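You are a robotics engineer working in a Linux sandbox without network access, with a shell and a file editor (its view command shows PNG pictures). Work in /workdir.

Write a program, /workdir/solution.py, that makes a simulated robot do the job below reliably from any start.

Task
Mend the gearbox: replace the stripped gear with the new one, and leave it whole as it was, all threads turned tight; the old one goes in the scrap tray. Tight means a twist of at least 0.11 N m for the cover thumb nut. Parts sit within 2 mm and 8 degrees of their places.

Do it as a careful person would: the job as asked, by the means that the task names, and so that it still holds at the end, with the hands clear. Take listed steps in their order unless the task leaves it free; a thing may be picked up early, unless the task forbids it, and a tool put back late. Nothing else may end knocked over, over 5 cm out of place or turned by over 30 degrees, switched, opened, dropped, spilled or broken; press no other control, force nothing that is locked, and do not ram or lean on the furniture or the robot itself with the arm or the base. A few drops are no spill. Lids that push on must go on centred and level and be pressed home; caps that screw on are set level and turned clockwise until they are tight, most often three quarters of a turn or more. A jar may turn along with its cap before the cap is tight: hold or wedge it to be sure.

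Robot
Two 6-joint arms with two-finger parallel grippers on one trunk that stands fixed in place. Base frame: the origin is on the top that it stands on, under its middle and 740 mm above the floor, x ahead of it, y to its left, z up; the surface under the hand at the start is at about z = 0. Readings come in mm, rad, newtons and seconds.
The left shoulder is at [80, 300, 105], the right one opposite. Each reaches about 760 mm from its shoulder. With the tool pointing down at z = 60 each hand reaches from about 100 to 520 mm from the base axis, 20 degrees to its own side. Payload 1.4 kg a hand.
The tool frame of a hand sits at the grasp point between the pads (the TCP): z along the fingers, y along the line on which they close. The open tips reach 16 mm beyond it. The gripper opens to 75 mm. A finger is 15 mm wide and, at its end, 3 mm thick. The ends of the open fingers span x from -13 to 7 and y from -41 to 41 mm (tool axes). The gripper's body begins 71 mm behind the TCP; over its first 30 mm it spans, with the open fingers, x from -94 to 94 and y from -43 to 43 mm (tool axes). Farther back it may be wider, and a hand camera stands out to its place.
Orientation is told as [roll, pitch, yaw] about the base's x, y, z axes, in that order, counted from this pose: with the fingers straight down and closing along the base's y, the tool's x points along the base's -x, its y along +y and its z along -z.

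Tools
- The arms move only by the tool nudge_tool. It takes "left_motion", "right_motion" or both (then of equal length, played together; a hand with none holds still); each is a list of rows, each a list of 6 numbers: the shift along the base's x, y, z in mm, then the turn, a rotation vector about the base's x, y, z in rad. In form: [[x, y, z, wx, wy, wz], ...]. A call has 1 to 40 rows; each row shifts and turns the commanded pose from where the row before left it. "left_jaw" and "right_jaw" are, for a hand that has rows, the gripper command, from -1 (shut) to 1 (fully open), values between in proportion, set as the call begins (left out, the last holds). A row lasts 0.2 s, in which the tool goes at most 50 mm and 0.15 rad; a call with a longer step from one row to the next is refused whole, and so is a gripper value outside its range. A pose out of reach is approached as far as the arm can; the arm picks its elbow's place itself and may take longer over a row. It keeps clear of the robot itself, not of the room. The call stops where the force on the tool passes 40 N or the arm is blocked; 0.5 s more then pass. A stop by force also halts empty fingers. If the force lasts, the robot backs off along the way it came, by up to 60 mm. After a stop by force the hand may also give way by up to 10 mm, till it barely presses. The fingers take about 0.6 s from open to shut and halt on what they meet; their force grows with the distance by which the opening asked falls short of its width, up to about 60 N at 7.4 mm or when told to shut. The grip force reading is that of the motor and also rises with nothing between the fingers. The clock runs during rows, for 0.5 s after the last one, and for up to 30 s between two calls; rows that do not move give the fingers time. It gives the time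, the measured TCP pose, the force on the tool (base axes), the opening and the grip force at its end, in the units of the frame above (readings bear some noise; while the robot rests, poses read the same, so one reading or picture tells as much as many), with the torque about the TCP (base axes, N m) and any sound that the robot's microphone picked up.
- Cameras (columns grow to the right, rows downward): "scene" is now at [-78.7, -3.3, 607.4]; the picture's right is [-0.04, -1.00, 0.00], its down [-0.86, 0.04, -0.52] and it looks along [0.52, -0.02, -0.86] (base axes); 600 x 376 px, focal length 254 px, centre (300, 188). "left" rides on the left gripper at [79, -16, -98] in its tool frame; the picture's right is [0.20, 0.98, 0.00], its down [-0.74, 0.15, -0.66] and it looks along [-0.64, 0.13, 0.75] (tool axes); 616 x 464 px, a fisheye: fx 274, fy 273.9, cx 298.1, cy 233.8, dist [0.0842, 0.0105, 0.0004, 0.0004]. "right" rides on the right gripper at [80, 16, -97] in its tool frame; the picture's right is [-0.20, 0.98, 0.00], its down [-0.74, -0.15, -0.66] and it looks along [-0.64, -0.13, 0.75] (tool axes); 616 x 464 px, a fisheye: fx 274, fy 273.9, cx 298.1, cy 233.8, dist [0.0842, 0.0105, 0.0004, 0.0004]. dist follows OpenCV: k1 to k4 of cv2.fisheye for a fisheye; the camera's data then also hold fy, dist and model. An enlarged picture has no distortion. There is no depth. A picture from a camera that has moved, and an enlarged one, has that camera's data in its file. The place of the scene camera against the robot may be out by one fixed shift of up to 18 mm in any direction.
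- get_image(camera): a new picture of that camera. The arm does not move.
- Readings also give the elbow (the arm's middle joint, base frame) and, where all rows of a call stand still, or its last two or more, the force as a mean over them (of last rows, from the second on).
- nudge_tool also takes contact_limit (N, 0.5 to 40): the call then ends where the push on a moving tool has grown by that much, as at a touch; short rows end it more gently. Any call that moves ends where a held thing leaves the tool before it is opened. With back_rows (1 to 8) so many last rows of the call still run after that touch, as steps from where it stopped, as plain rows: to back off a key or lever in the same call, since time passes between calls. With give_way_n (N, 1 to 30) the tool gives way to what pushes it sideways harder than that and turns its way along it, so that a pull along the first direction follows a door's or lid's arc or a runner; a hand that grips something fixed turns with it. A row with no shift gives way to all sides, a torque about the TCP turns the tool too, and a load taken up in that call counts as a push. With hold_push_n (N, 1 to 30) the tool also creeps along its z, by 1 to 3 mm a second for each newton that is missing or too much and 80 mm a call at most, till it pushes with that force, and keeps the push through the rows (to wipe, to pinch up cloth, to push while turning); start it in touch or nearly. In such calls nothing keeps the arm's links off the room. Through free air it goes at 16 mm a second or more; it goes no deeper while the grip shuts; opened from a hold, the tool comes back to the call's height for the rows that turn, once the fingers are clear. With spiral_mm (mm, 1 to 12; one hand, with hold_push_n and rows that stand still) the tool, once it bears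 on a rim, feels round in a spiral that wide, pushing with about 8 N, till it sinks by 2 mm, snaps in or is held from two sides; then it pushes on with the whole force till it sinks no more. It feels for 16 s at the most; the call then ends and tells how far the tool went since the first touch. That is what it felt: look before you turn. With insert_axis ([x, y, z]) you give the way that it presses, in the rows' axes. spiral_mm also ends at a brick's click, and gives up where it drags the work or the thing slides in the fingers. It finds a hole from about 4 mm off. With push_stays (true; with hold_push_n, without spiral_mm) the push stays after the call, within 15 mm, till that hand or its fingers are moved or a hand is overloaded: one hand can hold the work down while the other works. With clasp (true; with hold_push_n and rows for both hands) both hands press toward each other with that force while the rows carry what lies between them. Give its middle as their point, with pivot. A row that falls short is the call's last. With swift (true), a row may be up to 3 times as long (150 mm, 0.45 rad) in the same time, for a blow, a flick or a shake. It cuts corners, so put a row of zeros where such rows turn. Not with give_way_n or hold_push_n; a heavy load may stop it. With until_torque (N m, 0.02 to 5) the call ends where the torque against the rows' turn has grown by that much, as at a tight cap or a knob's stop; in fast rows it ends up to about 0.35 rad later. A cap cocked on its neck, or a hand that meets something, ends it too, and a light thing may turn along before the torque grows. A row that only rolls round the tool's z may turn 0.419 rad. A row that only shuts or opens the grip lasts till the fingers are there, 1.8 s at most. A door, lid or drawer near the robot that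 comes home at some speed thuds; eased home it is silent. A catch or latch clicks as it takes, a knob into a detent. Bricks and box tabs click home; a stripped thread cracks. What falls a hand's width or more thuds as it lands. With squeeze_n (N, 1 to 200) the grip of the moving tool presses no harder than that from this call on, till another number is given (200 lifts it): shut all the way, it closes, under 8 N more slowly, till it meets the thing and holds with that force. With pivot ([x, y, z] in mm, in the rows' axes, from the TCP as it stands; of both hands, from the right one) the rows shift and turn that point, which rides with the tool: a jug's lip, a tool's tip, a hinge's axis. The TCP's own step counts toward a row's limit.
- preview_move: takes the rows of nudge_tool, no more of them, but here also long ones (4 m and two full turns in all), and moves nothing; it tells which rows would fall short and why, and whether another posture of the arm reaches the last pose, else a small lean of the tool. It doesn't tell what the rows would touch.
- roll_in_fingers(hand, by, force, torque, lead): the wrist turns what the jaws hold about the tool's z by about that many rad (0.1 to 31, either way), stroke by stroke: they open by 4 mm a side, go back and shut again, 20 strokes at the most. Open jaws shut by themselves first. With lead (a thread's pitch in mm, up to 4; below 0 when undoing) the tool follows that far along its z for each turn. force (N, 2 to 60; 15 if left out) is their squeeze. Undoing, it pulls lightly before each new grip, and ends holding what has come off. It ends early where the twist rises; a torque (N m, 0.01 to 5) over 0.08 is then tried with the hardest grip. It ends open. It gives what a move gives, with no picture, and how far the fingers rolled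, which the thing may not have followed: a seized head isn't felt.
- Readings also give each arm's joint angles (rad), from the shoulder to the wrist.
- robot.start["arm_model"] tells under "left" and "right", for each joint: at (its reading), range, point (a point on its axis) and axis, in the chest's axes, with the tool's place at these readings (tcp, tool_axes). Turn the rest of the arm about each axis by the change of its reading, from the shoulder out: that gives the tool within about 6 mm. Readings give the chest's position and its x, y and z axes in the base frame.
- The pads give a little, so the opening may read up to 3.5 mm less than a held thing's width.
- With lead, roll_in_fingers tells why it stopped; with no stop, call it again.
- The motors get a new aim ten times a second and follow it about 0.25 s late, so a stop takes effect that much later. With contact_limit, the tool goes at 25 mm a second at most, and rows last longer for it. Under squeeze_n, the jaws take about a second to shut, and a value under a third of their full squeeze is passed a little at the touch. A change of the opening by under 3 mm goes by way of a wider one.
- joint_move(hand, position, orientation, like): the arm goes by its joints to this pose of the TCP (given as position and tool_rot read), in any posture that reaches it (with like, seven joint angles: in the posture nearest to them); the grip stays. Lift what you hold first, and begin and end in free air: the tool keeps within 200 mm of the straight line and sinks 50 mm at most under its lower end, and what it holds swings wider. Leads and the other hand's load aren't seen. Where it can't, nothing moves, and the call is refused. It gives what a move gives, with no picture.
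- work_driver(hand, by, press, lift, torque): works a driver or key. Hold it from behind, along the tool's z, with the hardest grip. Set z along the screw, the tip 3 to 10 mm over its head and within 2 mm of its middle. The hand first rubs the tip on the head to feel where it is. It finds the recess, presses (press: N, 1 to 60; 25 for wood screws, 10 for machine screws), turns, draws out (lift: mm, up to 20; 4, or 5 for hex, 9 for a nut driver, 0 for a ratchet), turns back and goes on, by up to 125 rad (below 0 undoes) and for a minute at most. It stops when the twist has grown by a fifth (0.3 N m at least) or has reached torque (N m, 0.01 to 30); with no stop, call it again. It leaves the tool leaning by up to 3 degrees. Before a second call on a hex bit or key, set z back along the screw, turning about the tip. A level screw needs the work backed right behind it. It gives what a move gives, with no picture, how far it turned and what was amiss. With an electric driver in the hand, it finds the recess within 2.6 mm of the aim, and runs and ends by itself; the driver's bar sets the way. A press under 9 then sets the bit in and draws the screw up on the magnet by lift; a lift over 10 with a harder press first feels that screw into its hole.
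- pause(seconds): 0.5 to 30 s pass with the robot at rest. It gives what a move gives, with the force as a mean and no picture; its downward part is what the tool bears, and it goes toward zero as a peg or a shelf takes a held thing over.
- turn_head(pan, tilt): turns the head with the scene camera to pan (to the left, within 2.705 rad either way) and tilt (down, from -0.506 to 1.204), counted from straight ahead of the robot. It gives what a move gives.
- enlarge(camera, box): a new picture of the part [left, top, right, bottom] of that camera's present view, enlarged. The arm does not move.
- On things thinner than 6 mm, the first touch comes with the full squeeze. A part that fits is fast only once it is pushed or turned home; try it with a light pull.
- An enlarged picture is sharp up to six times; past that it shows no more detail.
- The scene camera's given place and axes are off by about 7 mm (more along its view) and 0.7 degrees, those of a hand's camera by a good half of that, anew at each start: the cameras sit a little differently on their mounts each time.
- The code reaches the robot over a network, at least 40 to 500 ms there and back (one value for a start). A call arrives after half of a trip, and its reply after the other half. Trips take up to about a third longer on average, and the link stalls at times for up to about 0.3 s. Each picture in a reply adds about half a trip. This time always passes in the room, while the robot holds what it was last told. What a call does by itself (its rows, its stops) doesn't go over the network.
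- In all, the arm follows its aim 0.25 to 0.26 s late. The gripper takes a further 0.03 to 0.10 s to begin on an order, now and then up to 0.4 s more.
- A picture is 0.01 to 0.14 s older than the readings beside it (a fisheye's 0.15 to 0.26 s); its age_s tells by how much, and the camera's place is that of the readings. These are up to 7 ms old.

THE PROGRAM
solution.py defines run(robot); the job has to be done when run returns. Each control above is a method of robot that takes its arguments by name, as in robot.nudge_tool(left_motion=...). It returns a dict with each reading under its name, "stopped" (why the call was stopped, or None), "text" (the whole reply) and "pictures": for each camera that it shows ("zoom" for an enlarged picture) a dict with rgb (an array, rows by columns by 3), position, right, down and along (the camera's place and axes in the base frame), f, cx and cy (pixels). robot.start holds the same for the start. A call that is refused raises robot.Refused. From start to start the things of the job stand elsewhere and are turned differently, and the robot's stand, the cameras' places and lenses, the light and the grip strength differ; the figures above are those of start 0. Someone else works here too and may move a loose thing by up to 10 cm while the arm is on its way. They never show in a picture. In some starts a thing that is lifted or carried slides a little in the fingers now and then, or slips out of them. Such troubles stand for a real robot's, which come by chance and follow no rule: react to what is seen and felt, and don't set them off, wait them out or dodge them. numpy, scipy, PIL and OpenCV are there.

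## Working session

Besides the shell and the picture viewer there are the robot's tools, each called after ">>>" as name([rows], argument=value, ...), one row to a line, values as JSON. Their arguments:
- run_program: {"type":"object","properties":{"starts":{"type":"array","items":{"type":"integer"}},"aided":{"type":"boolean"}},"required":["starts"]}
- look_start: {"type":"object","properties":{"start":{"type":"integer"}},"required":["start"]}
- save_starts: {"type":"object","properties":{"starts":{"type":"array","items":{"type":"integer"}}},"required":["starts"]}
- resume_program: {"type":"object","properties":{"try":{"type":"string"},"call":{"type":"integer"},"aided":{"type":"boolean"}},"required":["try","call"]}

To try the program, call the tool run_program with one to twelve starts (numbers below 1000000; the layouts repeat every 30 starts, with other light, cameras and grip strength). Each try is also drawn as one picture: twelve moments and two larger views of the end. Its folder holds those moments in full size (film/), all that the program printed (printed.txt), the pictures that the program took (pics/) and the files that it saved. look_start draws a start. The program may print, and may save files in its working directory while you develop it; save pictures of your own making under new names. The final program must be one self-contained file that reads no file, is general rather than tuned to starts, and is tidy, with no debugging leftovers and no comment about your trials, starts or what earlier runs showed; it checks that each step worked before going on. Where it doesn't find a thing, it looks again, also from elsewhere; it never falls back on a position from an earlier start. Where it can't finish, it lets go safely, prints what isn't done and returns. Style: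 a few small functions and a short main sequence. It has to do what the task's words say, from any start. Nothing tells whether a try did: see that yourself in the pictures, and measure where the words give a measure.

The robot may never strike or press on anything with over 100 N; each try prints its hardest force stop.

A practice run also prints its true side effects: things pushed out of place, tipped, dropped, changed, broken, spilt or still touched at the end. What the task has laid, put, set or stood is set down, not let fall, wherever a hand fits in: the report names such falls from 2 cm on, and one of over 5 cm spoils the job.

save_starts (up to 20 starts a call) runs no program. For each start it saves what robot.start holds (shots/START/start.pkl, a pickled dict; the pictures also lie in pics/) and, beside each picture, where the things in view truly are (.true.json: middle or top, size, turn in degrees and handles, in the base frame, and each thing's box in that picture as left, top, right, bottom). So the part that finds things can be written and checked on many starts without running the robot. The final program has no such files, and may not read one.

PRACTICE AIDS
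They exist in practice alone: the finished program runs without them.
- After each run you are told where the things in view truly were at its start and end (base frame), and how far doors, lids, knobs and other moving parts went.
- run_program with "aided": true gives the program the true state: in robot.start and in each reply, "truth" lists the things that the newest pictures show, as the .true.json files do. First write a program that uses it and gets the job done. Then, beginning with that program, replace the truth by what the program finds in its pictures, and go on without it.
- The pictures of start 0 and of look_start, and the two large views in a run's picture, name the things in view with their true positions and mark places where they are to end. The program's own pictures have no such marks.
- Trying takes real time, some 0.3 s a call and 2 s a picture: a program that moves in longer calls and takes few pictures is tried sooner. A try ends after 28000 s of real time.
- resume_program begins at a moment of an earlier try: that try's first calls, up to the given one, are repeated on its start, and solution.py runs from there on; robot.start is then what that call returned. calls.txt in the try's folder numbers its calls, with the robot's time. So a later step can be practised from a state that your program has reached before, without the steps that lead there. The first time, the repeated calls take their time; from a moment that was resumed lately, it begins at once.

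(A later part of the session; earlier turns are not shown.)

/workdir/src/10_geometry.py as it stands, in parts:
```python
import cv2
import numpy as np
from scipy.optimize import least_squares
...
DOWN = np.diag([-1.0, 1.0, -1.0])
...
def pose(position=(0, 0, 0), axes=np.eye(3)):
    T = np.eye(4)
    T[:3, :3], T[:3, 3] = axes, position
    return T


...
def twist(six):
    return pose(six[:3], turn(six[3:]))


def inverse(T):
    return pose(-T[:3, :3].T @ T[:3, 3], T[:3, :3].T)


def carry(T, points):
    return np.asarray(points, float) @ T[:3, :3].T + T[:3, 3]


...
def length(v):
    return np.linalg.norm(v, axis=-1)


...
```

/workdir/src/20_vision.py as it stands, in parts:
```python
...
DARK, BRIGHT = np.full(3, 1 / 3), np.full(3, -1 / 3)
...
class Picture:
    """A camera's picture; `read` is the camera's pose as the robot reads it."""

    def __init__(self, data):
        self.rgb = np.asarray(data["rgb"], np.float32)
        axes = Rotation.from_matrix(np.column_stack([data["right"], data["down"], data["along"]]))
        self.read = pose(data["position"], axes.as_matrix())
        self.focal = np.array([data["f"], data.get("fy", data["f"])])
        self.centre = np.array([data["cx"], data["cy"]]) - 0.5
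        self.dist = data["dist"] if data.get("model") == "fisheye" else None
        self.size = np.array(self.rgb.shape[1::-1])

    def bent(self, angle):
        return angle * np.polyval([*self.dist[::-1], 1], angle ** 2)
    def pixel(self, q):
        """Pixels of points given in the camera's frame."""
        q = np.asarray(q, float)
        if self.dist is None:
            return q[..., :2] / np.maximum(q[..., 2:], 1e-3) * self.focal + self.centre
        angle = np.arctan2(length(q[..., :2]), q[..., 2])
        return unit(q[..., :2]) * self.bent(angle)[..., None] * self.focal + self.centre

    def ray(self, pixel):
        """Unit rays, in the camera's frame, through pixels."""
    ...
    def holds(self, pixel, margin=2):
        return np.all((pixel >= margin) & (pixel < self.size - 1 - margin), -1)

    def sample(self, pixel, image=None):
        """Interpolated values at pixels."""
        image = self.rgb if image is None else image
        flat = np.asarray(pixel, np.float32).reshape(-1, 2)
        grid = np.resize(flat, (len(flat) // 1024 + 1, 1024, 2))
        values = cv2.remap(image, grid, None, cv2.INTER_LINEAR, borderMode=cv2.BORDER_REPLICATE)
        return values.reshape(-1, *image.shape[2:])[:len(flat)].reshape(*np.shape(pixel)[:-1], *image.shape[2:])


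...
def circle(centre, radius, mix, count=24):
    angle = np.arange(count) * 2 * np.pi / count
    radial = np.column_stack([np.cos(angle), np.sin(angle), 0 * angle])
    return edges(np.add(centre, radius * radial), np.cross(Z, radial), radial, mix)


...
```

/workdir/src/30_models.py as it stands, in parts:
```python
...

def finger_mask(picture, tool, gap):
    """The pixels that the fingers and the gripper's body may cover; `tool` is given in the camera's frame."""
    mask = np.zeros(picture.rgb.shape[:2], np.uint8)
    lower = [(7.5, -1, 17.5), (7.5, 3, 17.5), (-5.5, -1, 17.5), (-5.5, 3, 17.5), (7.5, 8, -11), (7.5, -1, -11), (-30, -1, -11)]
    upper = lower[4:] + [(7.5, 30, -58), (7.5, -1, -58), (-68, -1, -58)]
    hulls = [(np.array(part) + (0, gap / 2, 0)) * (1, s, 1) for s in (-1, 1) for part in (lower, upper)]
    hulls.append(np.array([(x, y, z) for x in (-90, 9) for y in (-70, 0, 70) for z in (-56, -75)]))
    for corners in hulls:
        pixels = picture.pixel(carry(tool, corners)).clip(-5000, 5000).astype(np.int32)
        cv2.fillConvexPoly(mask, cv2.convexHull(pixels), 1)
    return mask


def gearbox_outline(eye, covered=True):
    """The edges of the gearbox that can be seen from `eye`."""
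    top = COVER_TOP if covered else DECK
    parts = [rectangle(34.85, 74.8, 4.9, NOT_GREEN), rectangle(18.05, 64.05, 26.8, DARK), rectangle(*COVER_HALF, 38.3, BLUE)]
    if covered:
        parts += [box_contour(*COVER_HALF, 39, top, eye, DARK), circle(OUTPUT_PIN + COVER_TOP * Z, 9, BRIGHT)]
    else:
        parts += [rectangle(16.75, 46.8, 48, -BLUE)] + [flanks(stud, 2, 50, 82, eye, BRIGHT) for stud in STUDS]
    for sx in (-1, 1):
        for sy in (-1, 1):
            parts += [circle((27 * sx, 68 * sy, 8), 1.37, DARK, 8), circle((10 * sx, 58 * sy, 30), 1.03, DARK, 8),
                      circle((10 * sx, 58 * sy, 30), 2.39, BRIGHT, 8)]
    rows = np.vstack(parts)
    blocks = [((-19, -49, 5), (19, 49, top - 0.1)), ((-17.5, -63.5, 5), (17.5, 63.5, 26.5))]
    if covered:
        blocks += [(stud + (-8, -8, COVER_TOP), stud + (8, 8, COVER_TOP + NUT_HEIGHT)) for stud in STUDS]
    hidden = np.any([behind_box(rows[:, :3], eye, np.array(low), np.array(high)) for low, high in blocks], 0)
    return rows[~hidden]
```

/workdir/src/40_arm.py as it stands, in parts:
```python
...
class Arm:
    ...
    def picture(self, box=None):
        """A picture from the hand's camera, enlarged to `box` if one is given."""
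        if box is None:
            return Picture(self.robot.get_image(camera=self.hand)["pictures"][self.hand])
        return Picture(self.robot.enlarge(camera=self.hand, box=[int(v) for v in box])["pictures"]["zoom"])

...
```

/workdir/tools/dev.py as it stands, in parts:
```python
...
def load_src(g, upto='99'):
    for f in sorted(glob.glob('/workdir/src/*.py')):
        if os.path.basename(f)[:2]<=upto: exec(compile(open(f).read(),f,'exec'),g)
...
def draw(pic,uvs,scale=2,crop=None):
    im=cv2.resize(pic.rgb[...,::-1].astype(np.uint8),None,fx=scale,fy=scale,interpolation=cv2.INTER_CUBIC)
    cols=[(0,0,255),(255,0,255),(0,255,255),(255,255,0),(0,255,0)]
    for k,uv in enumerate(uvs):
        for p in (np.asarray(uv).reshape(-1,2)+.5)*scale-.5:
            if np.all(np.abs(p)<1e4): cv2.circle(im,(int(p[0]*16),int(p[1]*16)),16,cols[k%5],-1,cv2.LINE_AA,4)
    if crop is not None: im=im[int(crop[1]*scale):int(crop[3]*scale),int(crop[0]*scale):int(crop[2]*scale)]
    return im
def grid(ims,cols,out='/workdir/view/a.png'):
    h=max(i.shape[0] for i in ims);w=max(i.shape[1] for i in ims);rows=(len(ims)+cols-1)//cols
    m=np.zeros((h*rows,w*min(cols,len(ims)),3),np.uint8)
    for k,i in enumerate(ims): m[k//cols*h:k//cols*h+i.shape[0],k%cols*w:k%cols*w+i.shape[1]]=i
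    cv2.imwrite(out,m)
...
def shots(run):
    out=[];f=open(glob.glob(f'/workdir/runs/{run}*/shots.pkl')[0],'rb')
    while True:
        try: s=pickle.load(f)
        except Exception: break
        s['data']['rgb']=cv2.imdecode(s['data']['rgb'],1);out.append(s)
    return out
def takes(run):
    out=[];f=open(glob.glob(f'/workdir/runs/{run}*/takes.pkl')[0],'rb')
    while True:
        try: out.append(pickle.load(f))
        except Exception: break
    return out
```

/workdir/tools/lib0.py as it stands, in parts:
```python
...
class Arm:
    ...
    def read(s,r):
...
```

```bash
cd /workdir; cut -c1-230 runs/016_start0/notes.txt | grep -v "\] look" | sed 's/  */ /g'
```

```text
[323] err [ 0.02 0.83 -0.57 -0.09 0.04 0.16]
[328] err [-0.68 0.43 0.07 -0.06 -0.03 0.1 ]
[330] grip t 703.3 p [ 0.02 -18.47 83.6 ] rpy [-0.24 0.06 90.17] F [-2.23 -2.04 -0.84] T [ 0.02 -0.02 -0.05] gap 12.4 22.4
[330] H [ 1.51 0.13 24.6 ]
[335] down t 716.2 p [-73.04 16.48 23.6 ] rpy [-0.02 0.14 90.17] F [-0.1 -1. 3.9] T [0.1 0.09 0.01] gap 12.4 21.9
[344] err [-0.3 -0.6 -0.33 -0.42 0.24 0.21]
[349] err [ 0.62 -0.86 -0.63 -0.15 0.04 -0.11]
[351] grip t 741.0 p [-0.08 -2.1 76.82] rpy [-0.28 -0.13 89.82] F [ 1.78 1.12 -0.16] T [-0.03 -0.01 0. ] gap 10.4 26.1
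[351] H [-0.76 0.03 21.83]
[352] out part [ 0.38 -0.4 19.09] tilt [0.17 0.23] F [-1.2 -0.7 -3.4] gap 10.4 lead [-0.14 -0.88 -0.47 0.45 -0.06 -0.25]
[352] TRIAL 0 0 own
[363] above part [-1.11 0.05 16.18] tilt [0.16 0.08] F [-1.1 -0.6 -1.4] gap 10.4 lead [ 0.22 0.53 -0.72 -0.13 0.31 -0.17]
[364] down part [ 0.34 -1.39 13.11] tilt [0.1 0.07] F [1. 1.4 1.3] gap 10.4 lead [-0.1 0.54 0.58 -0.63 0.27 0.29]
[365] seen part [-0.43 -0.12 13.1 ] tilt [-0.03 0.07] F [1. 1.4 1.3] gap 10.4 lead [-0.1 0.54 0.58 -0.63 0.27 0.29]
[366] seat part [-0.56 1.23 -0.3 ] tilt [ 0.09 -0.04] F [0.2 0.2 2.7] gap 10.4 lead [ 0.03 0.54 1.1 -1.05 0.09 0.22]
[367] seen part [ 0.19 -0.01 -0.15] tilt [ 0.15 -0.03] F [0.2 0.2 2.7] gap 10.4 lead [ 0.03 0.54 1.1 -1.05 0.09 0.22]
[370] out part [ 0.24 -0.39 19.74] tilt [0.32 0.14] F [ 0.7 0.1 -4. ] gap 10.4 lead [-0.07 -0.92 -0.26 0.22 0.1 -0.22]
[370] TRIAL 1 0 own
[381] above part [ 0.26 -0.02 18.03] tilt [0.09 0.07] F [4.2 1.8 1. ] gap 10.4 lead [ 0.18 -0.26 0.4 0.24 -0.25 -0.11]
[382] down part [ 0.97 -0.97 11.85] tilt [-0.03 -0.05] F [0.8 0.2 2.7] gap 10.4 lead [-0.19 0.7 0.1 -0.13 0.05 0.32]
[383] seen part [ 0. 0.2 12.22] tilt [-0.01 0. ] F [0.8 0.2 2.7] gap 10.4 lead [-0.19 0.7 0.1 -0.13 0.05 0.32]
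[384] seat part [-0.69 1.18 -0.29] tilt [-0.24 -0.11] F [1.1 0.6 3.2] gap 10.4 lead [-0.06 0.86 0.67 -0.66 -0.07 0.12]
[385] seen part [-0.1 0.19 -0.13] tilt [-0.23 -0.16] F [1.1 0.6 3.2] gap 10.4 lead [-0.06 0.86 0.67 -0.66 -0.07 0.12]
[387] out part [ 1.44 -0.34 22.58] tilt [-0.12 -0.05] F [-0.1 -1.3 -1.7] gap 10.4 lead [-0. -0.64 0.04 0.1 -0.04 -0.36]
[387] TRIAL 0 -1.2 own
[398] above part [-1.32 -0.79 16.77] tilt [0.12 0.02] F [-2.1 -2.4 -0.9] gap 10.4 lead [ 0.21 0.44 -0.58 0.37 -0.29 -0.07]
[399] down part [ 0.92 -1.17 15. ] tilt [-0.16 -0.1 ] F [0.5 0.9 3. ] gap 10.4 lead [-0.24 0.61 0.95 -0.75 0.32 -0.08]
[400] circle 0.7 part [ 0.49 -0.64 13.3 ] tilt [-0.05 -0.21] F [-3.2 -1.9 -1.2] gap 10.4 lead [ 0.19 0.7 -0.21 -0.06 0.13 0.04]
[401] seen part [-0.1 -0.29 13.58] tilt [-0.04 -0.14] F [-3.2 -1.9 -1.2] gap 10.4 lead [ 0.19 0.7 -0.21 -0.06 0.13 0.04]
[402] seat part [ 0.14 0.78 -0.13] tilt [-0.04 -0.02] F [-0.9 0.2 2.7] gap 10.4 lead [ 0.11 0.56 1.1 -0.99 -0.01 0.2 ]
[403] seen part [ 0.16 -0.08 -0.16] tilt [ 0.01 -0.08] F [-0.9 0.2 2.7] gap 10.4 lead [ 0.11 0.56 1.1 -0.99 -0.01 0.2 ]
[405] out part [ 0.94 0.36 19.74] tilt [0.12 0.04] F [ 0. 0.4 -3.2] gap 10.4 lead [-0.12 -0.91 -0.25 0.42 0.05 -0.22]
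[405] TRIAL -1.5 1 own
[410] above part [-1.43 1.26 18.31] tilt [ 0.03 -0.01] F [ 0. 0.3 -0.1] gap 10.4 lead [ 0.12 -0.55 0.62 0.05 0.26 -0.5 ]
[411] down part [-1.8 1.17 14.9 ] tilt [0.03 0.11] F [2.4 2.9 3. ] gap 10.4 lead [ 0.05 0.1 1.04 -1.02 0.1 -0.67]
[412] circle 0.7 part [-1.6 0.77 14.91] tilt [0.03 0.11] F [-1.7 -1.2 1. ] gap 10.4 lead [ 0.12 0.68 0.13 -0.64 -0.06 0.1 ]
[413] circle 1.4 part [-1.89 1.5 14.9 ] tilt [0.26 0.28] F [-4.2 -5. -2.3] gap 10.4 lead [ 0.07 0.47 0.39 -0.82 -0.05 0.26]
[414] circle 2.1 part [-1.54 1.56 14.8 ] tilt [-0.14 0.11] F [-4.7 -4.8 -1.3] gap 10.4 lead [-0.04 0.95 -0.26 -0.17 -0.17 0.15]
[415] circle 3 part [-0.01 1.07 12.33] tilt [-0.14 -0.01] F [-3.4 -4.5 -2.3] gap 10.4 lead [ 0.12 0.95 -0.8 0.45 -0.09 0.31]
[416] seen part [-0. 0.25 12.43] tilt [-0.16 0.03] F [-3.4 -4.5 -2.3] gap 10.4 lead [ 0.12 0.95 -0.8 0.45 -0.09 0.31]
[417] seat part [-0.18 0.27 -0.56] tilt [-0.16 0.03] F [0.5 0.1 4.4] gap 10.4 lead [ 0.09 0.73 0.76 -0.77 -0.12 0.17]
[418] seen part [-0.32 0.02 -0.16] tilt [-0.14 0.08] F [0.5 0.1 4.4] gap 10.4 lead [ 0.09 0.73 0.76 -0.77 -0.12 0.17]
[420] out part [ 0.08 -1.17 19.95] tilt [0.15 0.25] F [-0.7 0.4 -2.8] gap 10.4 lead [-0.1 -0.69 -0.54 0.34 -0.1 -0.12]
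[420] TRIAL 0 2.5 own
[431] above part [-1.29 2.43 17.13] tilt [0.02 0. ] F [-1.7 -2.3 0.3] gap 10.4 lead [ 0.12 0.6 0.1 -0.02 -0.19 0.31]
[432] down part [ 0.9 1.65 14.97] tilt [-0.15 -0.12] F [-1.8 0.7 2.4] gap 10.4 lead [-0.11 0.72 0.8 -0.7 0.08 -0.22]
[433] circle 0.7 part [ 0.4 2.55 15.05] tilt [-0.15 -0.12] F [-3.4 -2.6 -0.5] gap 10.4 lead [ 0.17 0.85 -0.03 -0.37 -0.01 0.09]
[434] circle 1.4 part [ 0.26 2.79 15.05] tilt [-0.32 -0.23] F [-3.3 -2.6 0. ] gap 10.4 lead [ 0.18 1.17 -0.45 0.11 -0.03 0.19]
[435] circle 2.1 part [ 1. 3.67 15.25] tilt [-0.15 -0.17] F [-3.3 -3.7 -1.5] gap 10.4 lead [ 0.12 0.86 0.01 -0.16 0.03 0.08]
[436] circle 3 part [ 1.09 1.75 15.07] tilt [ 0.13 -0.12] F [-4.3 -3.9 -1.5] gap 10.4 lead [ 0.34 1.01 -0.25 -0.31 0.17 0.3 ]
[437] seen part [ 0.88 1.68 15.25] tilt [ 0.13 -0.17] F [-4.3 -3.9 -1.5] gap 10.4 lead [ 0.34 1.01 -0.25 -0.31 0.17 0.3 ]
[438] seen part [ 0.94 1.78 15.25] tilt [ 0.15 -0.13] F [-4.3 -3.9 -1.5] gap 10.4 lead [ 0.34 1.01 -0.25 -0.31 0.17 0.3 ]
[440] out part [ 0.49 -0.78 20.65] tilt [0.09 0.21] F [-0.3 -0.3 -1.6] gap 10.4 lead [ 0.01 -0.74 -0.31 0.22 -0.1 -0. ]
[440] TRIAL 1.2 1 spiral
[451] above part [ 2.64 1.13 19.85] tilt [-0.47 -0.14] F [-4.2 -4. -1.9] gap 10.4 lead [ 0.11 0.75 -0.4 0.18 0.07 0.17]
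[452] !! None {'the right tool went since the first touch': [0.3, -0.9, 0.0]}
[452] spiral part [ 5.47 2.88 14.6 ] tilt [-2.2 -1.02] F [-0.45 0.83 9.26] gap 10.4 lead [0. 0. 0. 0. 0. 0.]
[452] 941.2 time_s: 941.2
left_position: [397.6, 295.1, 112.3]
left_tool
[453] seen part [ 5.52 2.18 15.42] tilt [-2.3 -0.8] F [-0.45 0.83 9.26] gap 10.4 lead [0. 0. 0. 0. 0. 0.]
[455] out part [ 4.95 1.2 15.7 ] tilt [-1.13 -0.03] F [-2.5 -2.3 2.1] gap 10.4 lead [-0.12 -0.72 -1.44 2.43 -0.7 0.06]
[455] TRIAL -2 -1 spiral
[466] above part [-6.29 -1.99 18.31] tilt [0.74 0.03] F [-3.1 -3. -0.9] gap 10.4 lead [ 0.21 0.61 -1.04 -0.83 0.61 0.37]
[467] !! None {'the right tool went since the first touch': [0.4, -0.6, -0.1]}
[467] spiral part [-1.53 0.93 14.15] tilt [-1.38 -1. ] F [-0.59 0.51 9.3 ] gap 10.4 lead [0. 0. 0. 0. 0. 0.]
[467] 977.7 time_s: 977.7
left_position: [397.6, 295.0, 112.3]
left_tool
[468] seen part [-1.69 0.73 15.13] tilt [-1.49 -0.91] F [-0.59 0.51 9.3 ] gap 10.4 lead [0. 0. 0. 0. 0. 0.]
[470] out part [-1.36 -0.56 16.03] tilt [0. 0.4] F [-5.1 -4. 0.9] gap 10.4 lead [-0.34 -0.56 -1.63 1.32 -0.31 -0.18]
```

```bash
cd /workdir; python3 - <<'EOF'
import sys;sys.path.insert(0,'/workdir/tools')
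from dev import *
K=takes('016')
for i,k in enumerate(K):
    if 352<=k['call']<=363 or 387<=k['call']<=398:
        dq=np.degrees(k['q']-K[i-1]['q'])
        print(k['call'],round(k['t'],1),'dq',dq.round(2),'lead',np.degrees(k['lead']).round(2),'p',k['tool'][:3,3])
EOF
```

```text
352 745.3 dq [-0.11 -0.13 -4.14  4.55  0.06 -0.05] lead [-0.14 -0.88 -0.47  0.45 -0.06 -0.25] p [ 0.37 -2.42 95.92]
353 746.7 dq [ 0.23  0.04  0.11 -0.51 -0.15  0.  ] lead [ 0.21 -0.8   0.73 -0.36 -0.26  0.02] p [ 0.58  0.06 94.9 ]
354 748.0 dq [-0.31 -0.1   0.26 -0.02  0.18  0.03] lead [-0.18 -0.91  0.75 -0.14  0.24 -0.02] p [ 1.08 -2.54 94.53]
355 749.2 dq [ 0.38 -0.52  0.53  0.01 -0.16 -0.02] lead [ 0.11 -0.61  0.38  0.34 -0.21 -0.34] p [-2.23 -1.83 95.19]
356 750.4 dq [-0.38  0.16 -0.18  0.13  0.05  0.02] lead [-0.18  0.55 -0.55  0.24  0.3  -0.2 ] p [-0.73 -3.63 95.12]
357 751.6 dq [ 0.27  0.07 -0.41 -0.15  0.04 -0.07] lead [ 0.19  0.58 -0.38 -0.26  0.14 -0.06] p [ 0.37 -0.82 96.3 ]
359 754.3 dq [-0.22  0.24  0.2  -0.08  0.07  0.01] lead [-0.19  0.44  0.54 -0.36  0.27 -0.06] p [ 0.86 -2.34 94.68]
360 755.6 dq [ 0.24 -0.13  0.15 -0.19 -0.01  0.07] lead [ 0.2  -0.5   0.56 -0.3   0.14 -0.43] p [ 0.06 -1.04 94.65]
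361 756.8 dq [-0.29 -0.15  0.51  0.18 -0.07 -0.12] lead [-0.15 -0.4   0.2   0.3   0.15 -0.41] p [-1.34 -4.24 93.57]
362 758.1 dq [ 0.27  0.01  0.   -0.34  0.05 -0.01] lead [ 0.22  0.53 -0.72 -0.13  0.31 -0.17] p [-1.03 -2.15 93.35]
387 801.4 dq [-0.29 -0.12 -5.    5.28  0.01 -0.11] lead [-0.   -0.64  0.04  0.1  -0.04 -0.36] p [ 1.31 -2.47 99.4 ]
388 802.8 dq [ 0.28 -0.15  1.   -0.85 -0.   -0.01] lead [ 0.16 -0.59  0.62 -0.41 -0.26 -0.57] p [-0.25 -1.72 95.88]
389 804.0 dq [-0.37 -0.25  0.56 -0.22 -0.08 -0.54] lead [-0.18 -0.47  0.34 -0.27 -0.24 -0.32] p [ 0.05 -4.32 94.91]
390 805.3 dq [ 0.2   0.11 -0.15  0.2   0.02  0.31] lead [ 0.24  0.5  -0.5   0.31  0.3   0.35] p [-0.95 -3.52 94.99]
391 806.6 dq [-0.09 -0.09  0.   -0.09  0.15  0.08] lead [-0.23  0.61 -0.61  0.23  0.03  0.07] p [-0.16 -4.02 95.5 ]
392 807.9 dq [ 0.25 -0.   -0.11  0.04 -0.09 -0.04] lead [ 0.14  0.69 -0.61  0.34 -0.32 -0.4 ] p [-0.86 -2.42 95.87]
394 810.5 dq [-0.31  0.02  0.12 -0.34 -0.06 -0.02] lead [-0.2   0.67  0.35 -0.17 -0.31 -0.19] p [ 1.13 -3.17 94.79]
395 811.8 dq [ 0.32  0.09 -0.1   0.37  0.07  0.03] lead [ 0.13  0.26  0.27  0.26 -0.22 -0.12] p [-0.67 -2.46 94.86]
396 813.0 dq [-0.3  -0.13  0.42 -0.46 -0.01 -0.01] lead [-0.21 -0.39  0.18 -0.07 -0.33 -0.08] p [ 0.34 -3.88 93.69]
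397 814.2 dq [ 0.19  0.05 -0.05  0.29 -0.1   0.02] lead [ 0.21  0.44 -0.58  0.37 -0.29 -0.07] p [-1.27 -3.38 93.66]
```

```bash
cd /workdir; python3 - <<'EOF'
s=open('src/20_vision.py').read()
s=s.replace('''    """A camera's picture; `read` is the camera's pose as the robot reads it."""

''','''    """A camera's picture; `read` is the camera's pose as the robot reads it."""

    cast = np.zeros(2)                          # the light's tint, as logs of green over red and over blue

''')
s=s.replace('''    def sample(self, pixel, image=None):''','''    @cached_property
    def tint(self):
        smooth = np.log(cv2.GaussianBlur(self.rgb, (0, 0), 0.8) + 6)
        return smooth[..., 1:2] - smooth[..., ::2]

    def coloured(self, colour):
        """The mask of one colour: mat (the green bench), other, brass, red or glare."""
        over_red, over_blue = (self.tint - self.cast).transpose(2, 0, 1)
        mat = (over_red > 0.12) & (np.abs(over_blue - 0.1) < 0.2)
        return {"mat": mat, "other": ~mat, "brass": (over_blue > 0.5) & (over_red > -0.9),
                "red": (over_red < -0.5) & (over_blue < 0.3), "glare": self.rgb[..., :2].min(2) > 240}[colour]

    def covered_by(self, T, *bodies, grown=0):
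        """The mask of convex bodies, given by their points in the frame T."""
        mask = np.zeros(self.rgb.shape[:2], np.uint8)
        for points in bodies:
            pixels = self.pixel(carry(T, points)).clip(-5000, 5000).astype(np.int32)
            cv2.fillConvexPoly(mask, cv2.convexHull(pixels), 1)
        return cv2.distanceTransform(1 - mask, cv2.DIST_L2, 3) <= grown

    def sample(self, pixel, image=None):''')
s=s.replace('''        image = self.rgb if image is None else image
''','''        image = self.rgb if image is None else np.asarray(image, np.float32)
''')
s+='''

COMPASS = np.column_stack([np.cos(np.arange(36) * np.pi / 18), np.sin(np.arange(36) * np.pi / 18)])


def fit_hull(picture, mask, T, points, spread, hidden):
    """Refine the pose T of a thing, so that its `points` reach as far as its `mask` in every direction.

    Returns the pose and the misfit: the mean miss in mm, with a share for straying from T.
    """
    contours = cv2.findContours(mask.astype(np.uint8), cv2.RETR_EXTERNAL, cv2.CHAIN_APPROX_SIMPLE)[0]
    if not contours:
        return T, np.inf
    extent = (np.vstack(contours)[:, 0] @ COMPASS.T).max(0) + 0.5
    spread, total, hidden = np.asarray(spread, float), np.zeros(6), hidden.astype(np.float32)
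    per_pixel = length(T[:3, 3]) * length(np.diff(picture.ray(picture.pixel(T[:3, 3]) + [(0, 0), (0.7, 0.7)]), axis=0))[0]
    for width in (4, 2, 1, 0.6, 0.4, 0.3, 0.3):
        pixels = picture.pixel(carry(T, points))
        outermost = (pixels @ COMPASS.T).argmax(0)
        at = pixels[outermost]
        seen = picture.holds(at) & (picture.sample(at, hidden) == 0)
        if seen.sum() < 8:
            return T, np.inf
        miss = (extent - np.sum(at * COMPASS, 1)) * per_pixel
        slopes = np.column_stack([np.sum((picture.pixel(carry(T @ twist(1e-4 * e), points[outermost])) - at) * COMPASS, 1)
                                  for e in np.eye(6)]) / 1e-4 * spread * per_pixel
        weight = seen / (1 + (miss / width) ** 2) / width ** 2
        change = np.linalg.solve(slopes.T * weight @ slopes + np.eye(6), slopes.T * weight @ miss - total)
        total += change
        T = T @ twist(change * spread)
    return T, np.abs(miss - slopes @ change)[seen].mean() + 0.02 * total @ total
'''
open('src/20_vision.py','w').write(s)
s=open('src/10_geometry.py').read()
s=s.replace("import cv2\n","from functools import cached_property\n\nimport cv2\n",1)
open('src/10_geometry.py','w').write(s)
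s=open('src/30_models.py').read()
a=s.index('def finger_mask');b=s.index('def gearbox_outline')
s=s[:a]+'''def finger_mask(picture, tool, gap):
    """The pixels that the fingers and the gripper's body may cover; `tool` is given in the camera's frame."""
    lower = [(7.5, -1, 17.5), (7.5, 3, 17.5), (-5.5, -1, 17.5), (-5.5, 3, 17.5), (7.5, 8, -11), (7.5, -1, -11), (-30, -1, -11)]
    upper = lower[4:] + [(7.5, 30, -58), (7.5, -1, -58), (-68, -1, -58)]
    fingers = [(np.array(part) + (0, gap / 2, 0)) * (1, s, 1) for s in (-1, 1) for part in (lower, upper)]
    return picture.covered_by(tool, *fingers, [(x, y, z) for x in (-90, 9) for y in (-70, 0, 70) for z in (-56, -75)])


def rings(*sizes):
    """Points on level circles, each given by its radius and height."""
    return np.vstack([circle(height * Z, radius, DARK, 48)[:, :3] for radius, height in sizes])


def corners(half_x, half_y, low, high):
    return np.array([(x, y, z) for x in (-half_x, half_x) for y in (-half_y, half_y) for z in (low, high)], float)


'''+s[b:]
open('src/30_models.py','w').write(s)
EOF
cat > tools/m7.py <<'EOF'
import sys;sys.path.insert(0,'/workdir/tools')
from dev import *
load_src(globals())
Picture.cast=np.array([-.02,-.03])
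S=shots('015');S2=shots('013');S3=shots('016')
NUT=rings((7.6,0),(8.1,.6),(8.1,13.4),(7.6,14));GEAR=rings((13.2,0),(13.2,4),(6.9,14));OUT=rings((13.2,4),(6.5,14),(4,27.3))
ims=[]
def test(s,pts,col,P,spread=(4,4,4,.1,.1,1e-4)):
    p=Picture(s['data']);C=s['tool']@s['camera'];T=inverse(C)@P
    hid=finger_mask(p,inverse(s['camera']),s['gap'])
    m=p.coloured(col)
    if col=='brass': m=m|p.coloured('glare')
    near=p.covered_by(T,pts,grown=4*p.focal[0]/length(T[:3,3]))
    m=cv2.morphologyEx((m&near&~hid).astype(np.uint8),cv2.MORPH_OPEN,np.ones((2,2)))
    F,e=fit_hull(p,m,T,pts,spread,hid);W=C@F
    print(s['call'],col,'pos',W[:3,3],'d',W[:3,3]-P[:3,3],'tilt',np.degrees(W[:2,2]),'e',round(e,2),'inhand',(inverse(s['tool'])@W)[:3,3])
    u=p.pixel(carry(F,pts));lo=u.min(0)-15;hi=u.max(0)+15;sc=300/(hi-lo).max()
    p.rgb[...,2]+=60*m;p.rgb=p.rgb.clip(0,255)
    ims.append(draw(p,[u],sc,(max(lo[0],0),max(lo[1],0),hi[0],hi[1])))
for i in (2,4,8,10,12): test(S2[i],NUT,'brass',pose((-79,-45,0)))
for i in (2,5,10): test(S2[i],GEAR,'brass',pose((-19,131,0)))
for i in (31,32,34): test(S[i],GEAR,'brass',pose((-19,131,0)))
for i in (36,37): test(S[i],GEAR,'brass',S[i]['tool']@pose((-2,0,17),DOWN))
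for i in (10,11,29): test(S[i],OUT,'other',pose((-73,13,0)))
for i in (8,9): test(S[i],OUT,'other',S[i]['tool']@pose((.5,0,25),DOWN))
grid(ims,6)
EOF
python3 tools/m7.py
```

```text
298 brass pos [-83.5  -44.18  -9.3 ] d [-4.5   0.82 -9.3 ] tilt [ 7.24 -2.2 ] e 0.35 inhand [ 45.46  84.86 128.3 ]
302 brass pos [-82.34 -40.51  -7.97] d [-3.34  4.49 -7.97] tilt [ 3.69 -3.1 ] e 0.32 inhand [ -0.32  84.38 122.04]
308 brass pos [-77.54 -50.1   -4.22] d [ 1.46 -5.1  -4.22] tilt [ 2.68 13.12] e 0.23 inhand [ 80.21 -49.62 117.35]
311 brass pos [-78.3  -46.72  -3.81] d [ 0.7  -1.72 -3.81] tilt [-1.45  6.73] e 0.1 inhand [ 71.81 -23.22 117.85]
314 brass pos [-80.49 -51.    -4.64] d [-1.49 -6.   -4.64] tilt [ 4.58 11.24] e 0.29 inhand [ 16.34 -94.31 118.67]
298 brass pos [-18.72 132.7   -0.3 ] d [ 0.28  1.7  -0.3 ] tilt [0.42 2.13] e 0.35 inhand [-131.56   20.53  118.8 ]
303 brass pos [-19.08 131.7   -0.54] d [-0.08  0.7  -0.54] tilt [-0.    1.64] e 0.22 inhand [-173.68   21.09  113.36]
311 brass pos [-19.87 133.2   -0.82] d [-0.87  2.2  -0.82] tilt [1.04 1.23] e 0.32 inhand [-44.74 125.74 113.34]
396 brass pos [-18.18 131.22   2.69] d [0.82 0.22 2.69] tilt [-0.63 -0.1 ] e 0.19 inhand [-1.22 -2.33 35.78]
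402 brass pos [-17.41 130.07   0.31] d [ 1.59 -0.93  0.31] tilt [-1.36 -1.62] e 0.25 inhand [ 0.09 -0.25 23.35]
408 brass pos [-19.4  129.98   5.45] d [-0.4  -1.02  5.45] tilt [-0.5  -5.34] e 0.19 inhand [-1.    0.95 16.73]
412 brass pos [-18.69 131.6   31.64] d [-0.17 -0.4  -0.46] tilt [ 0.1  -5.38] e 0.07 inhand [-1.6   0.17 17.46]
414 brass pos [  0.2  162.35  97.88] d [ 0.72  3.72 -5.16] tilt [ -3.05 -11.33] e 0.25 inhand [-5.13 -0.35 22.57]
347 other pos [-73.2   13.24   3.62] d [-0.2   0.24  3.62] tilt [-1.   -5.37] e 0.17 inhand [ 1.33  0.67 47.79]
348 other pos [-73.58  11.78   5.67] d [-0.58 -1.22  5.67] tilt [-0.71 -5.68] e 0.25 inhand [ 3.21  0.92 45.39]
392 other pos [-73.91  13.92   3.87] d [-0.91  0.92  3.87] tilt [ 2.66 -4.62] e 0.13 inhand [-54.32  47.47 110.5 ]
341 other pos [-72.03  16.18  27.94] d [0.55 1.94 0.95] tilt [-1.69 -8.54] e 0.19 inhand [-1.45 -0.52 24.05]
343 other pos [-71.75  13.47   7.5 ] d [ 0.49 -0.09  0.45] tilt [-0.66 -3.51] e 1.01 inhand [ 0.58 -0.49 24.54]
```

View /workdir/view/a.png

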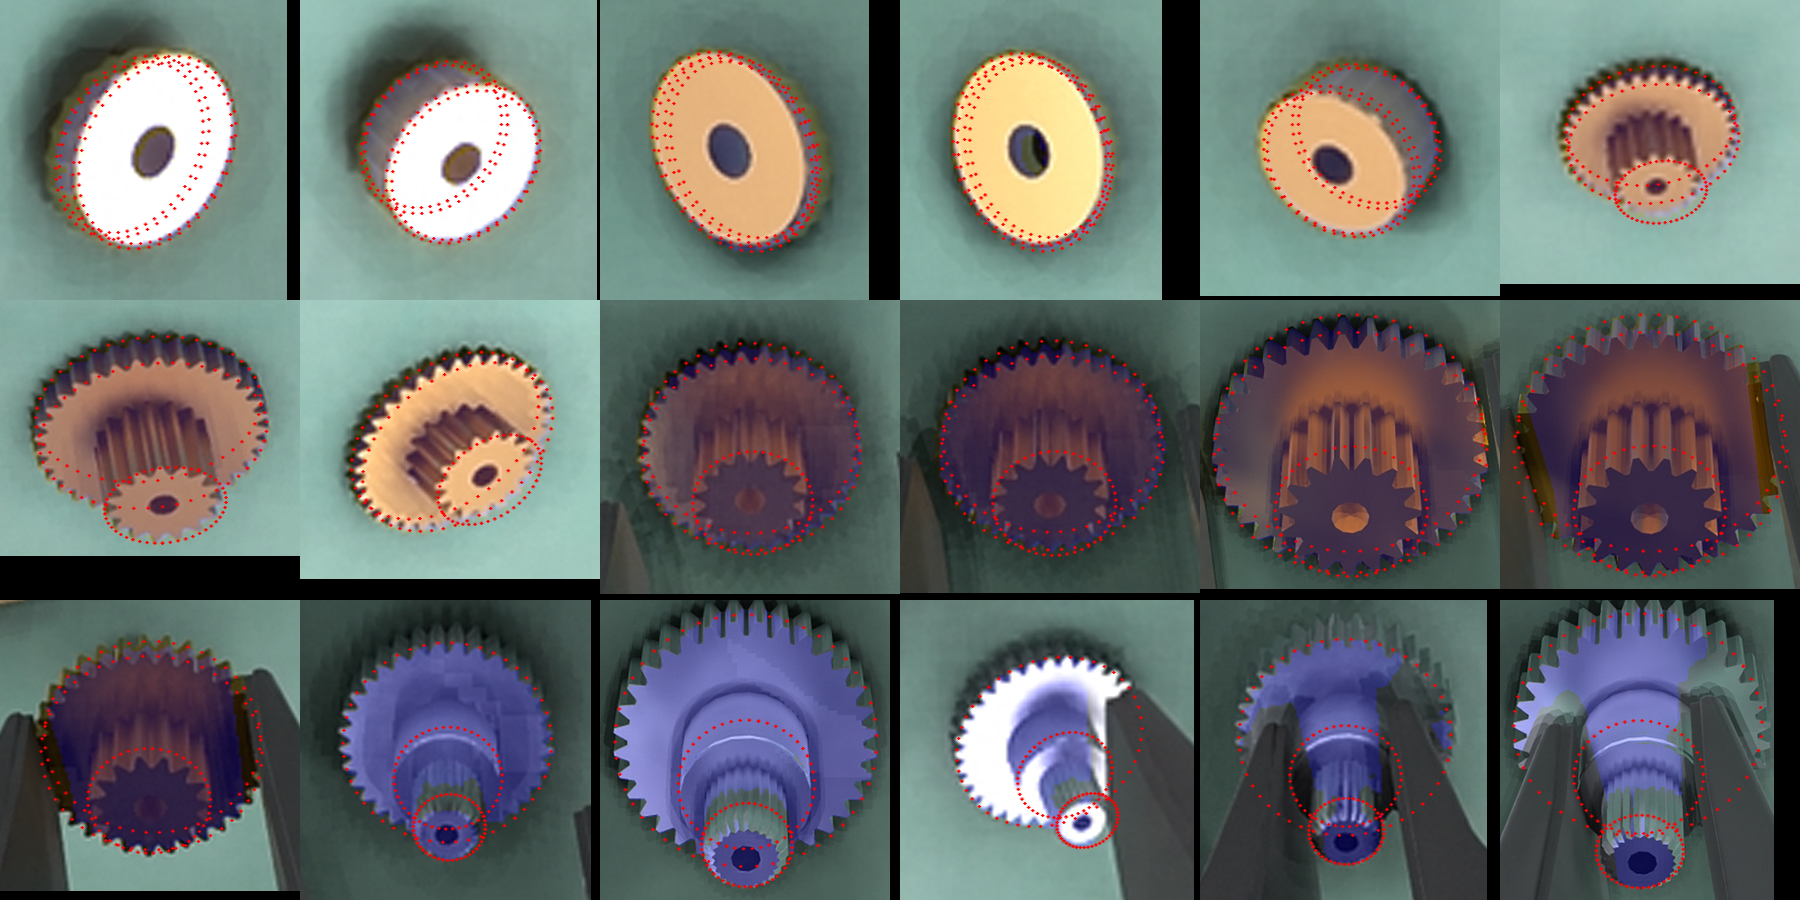

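```bash
cd /workdir; python3 - <<'EOF'
import pickle,json,glob
for n in range(30):
    T={}
    for f in glob.glob(f'shots/{n}/pics/*.true.json'):
        d=json.load(open(f));d=d if isinstance(d,list) else d.get('things',d)
        for t in d:
            if 'centre' in t: T[t['name']]=t
    g=T.get('gear cover',{}).get('centre',[0,0,0]);f=lambda k:([int(v) for v in T[k]['centre'][:2]] if k in T else None)
    print(n,f('gear cover'),'new',f('new gear'),'tray',f('scrap tray'),T.get('scrap tray',{}).get('yaw'),'leaf',f('servo leaflet'),T.get('servo leaflet',{}).get('yaw'))
EOF
python3 - <<'EOF'
import pickle
st=pickle.load(open('/workdir/shots/0/start.pkl','rb'));m=st['arm_model']['right']
import numpy as np;np.set_printoptions(precision=2,suppress=True)
print(np.array(m['range']).T,np.array(m['point']),m['at'])
EOF
```

```text
0 [337, -108] new [318, 23] tray [404, -248] -12.0 leaf [610, -220] -91.0
1 [237, -208] new [325, -281] tray [349, -167] -25.0 leaf [535, -262] -92.0
2 [337, -108] new [349, 6] tray [206, -148] -101.0 leaf [573, -195] -97.0
3 [337, -158] new [289, -66] tray [457, -172] -163.0 leaf [636, -209] -90.0
4 [337, -108] new [411, -67] tray [186, -146] 87.0 leaf [590, -200] -93.0
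5 [337, -108] new [325, -235] tray [448, -135] 20.0 leaf [641, -123] -89.0
6 [337, -108] new [433, 112] tray [452, -164] 15.0 leaf None None
7 [337, -208] new [459, 27] tray [381, -353] 18.0 leaf [606, -213] -89.0
8 [337, -108] new [407, -91] tray [318, -356] -100.0 leaf None None
9 [237, -208] new [162, -86] tray [230, -376] -71.0 leaf [512, -271] -97.0
10 [337, -108] new [341, 54] tray [370, -242] -65.0 leaf None None
11 [337, -158] new [301, -70] tray [356, -319] -112.0 leaf None None
12 [337, -108] new [421, -33] tray [352, -259] -113.0 leaf [615, -188] -83.0
13 [337, -108] new [281, 47] tray [335, -295] -75.0 leaf None None
14 [337, -208] new [380, -103] tray [228, -199] -171.0 leaf [569, -214] -86.0
15 [337, -108] new [422, -97] tray [183, -113] -58.0 leaf [611, -192] -86.0
16 [237, -158] new [262, -71] tray [361, -123] 50.0 leaf [536, -164] -90.0
17 [337, -108] new [339, -215] tray [447, -146] -25.0 leaf None None
18 [337, -158] new [393, -83] tray [433, -209] -95.0 leaf [614, -85] -96.0
19 [337, -158] new [418, -195] tray [295, -328] 44.0 leaf [596, -80] -95.0
20 [337, -108] new [371, -202] tray [228, -107] 67.0 leaf None None
21 [337, -208] new [251, -220] tray [280, -356] -39.0 leaf [590, -117] -95.0
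22 [287, -158] new [332, 66] tray [324, -303] -75.0 leaf [555, -229] -98.0
23 [337, -108] new [255, -46] tray [357, -338] -120.0 leaf None None
24 [287, -158] new [211, -133] tray [399, -204] -148.0 leaf [590, -139] -91.0
25 [337, -108] new [254, -167] tray [362, -308] -70.0 leaf [627, -98] -88.0
26 [337, -108] new [448, 79] tray [389, -275] -129.0 leaf [635, -105] -91.0
27 [337, -108] new [427, 121] tray [194, -207] 127.0 leaf [606, -56] -93.0
28 [337, -158] new [469, 32] tray [440, -300] 150.0 leaf [641, -151] -88.0
29 [337, -108] new [304, 76] tray [447, -233] -123.0 leaf [643, -214] -90.0
[[-2.58 -1.54  0.    0.03 -1.54  0.03 -2.06]
 [ 3.02  2.06  0.    3.05  1.54  3.11  2.06]] [[  60.  -300.   -40.9]
 [  80.  -299.8    0. ]
 [  80.  -299.8    0. ]
 [ 197.1 -298.8  236.6]
 [ 448.9 -296.5  252.6]
 [ 486.  -296.2  177.4]
 [ 445.4 -296.3  143.4]] [0.0089, 0.45972, 0.0, 1.2877, 1.42611, 1.56294, 0.01169]
```

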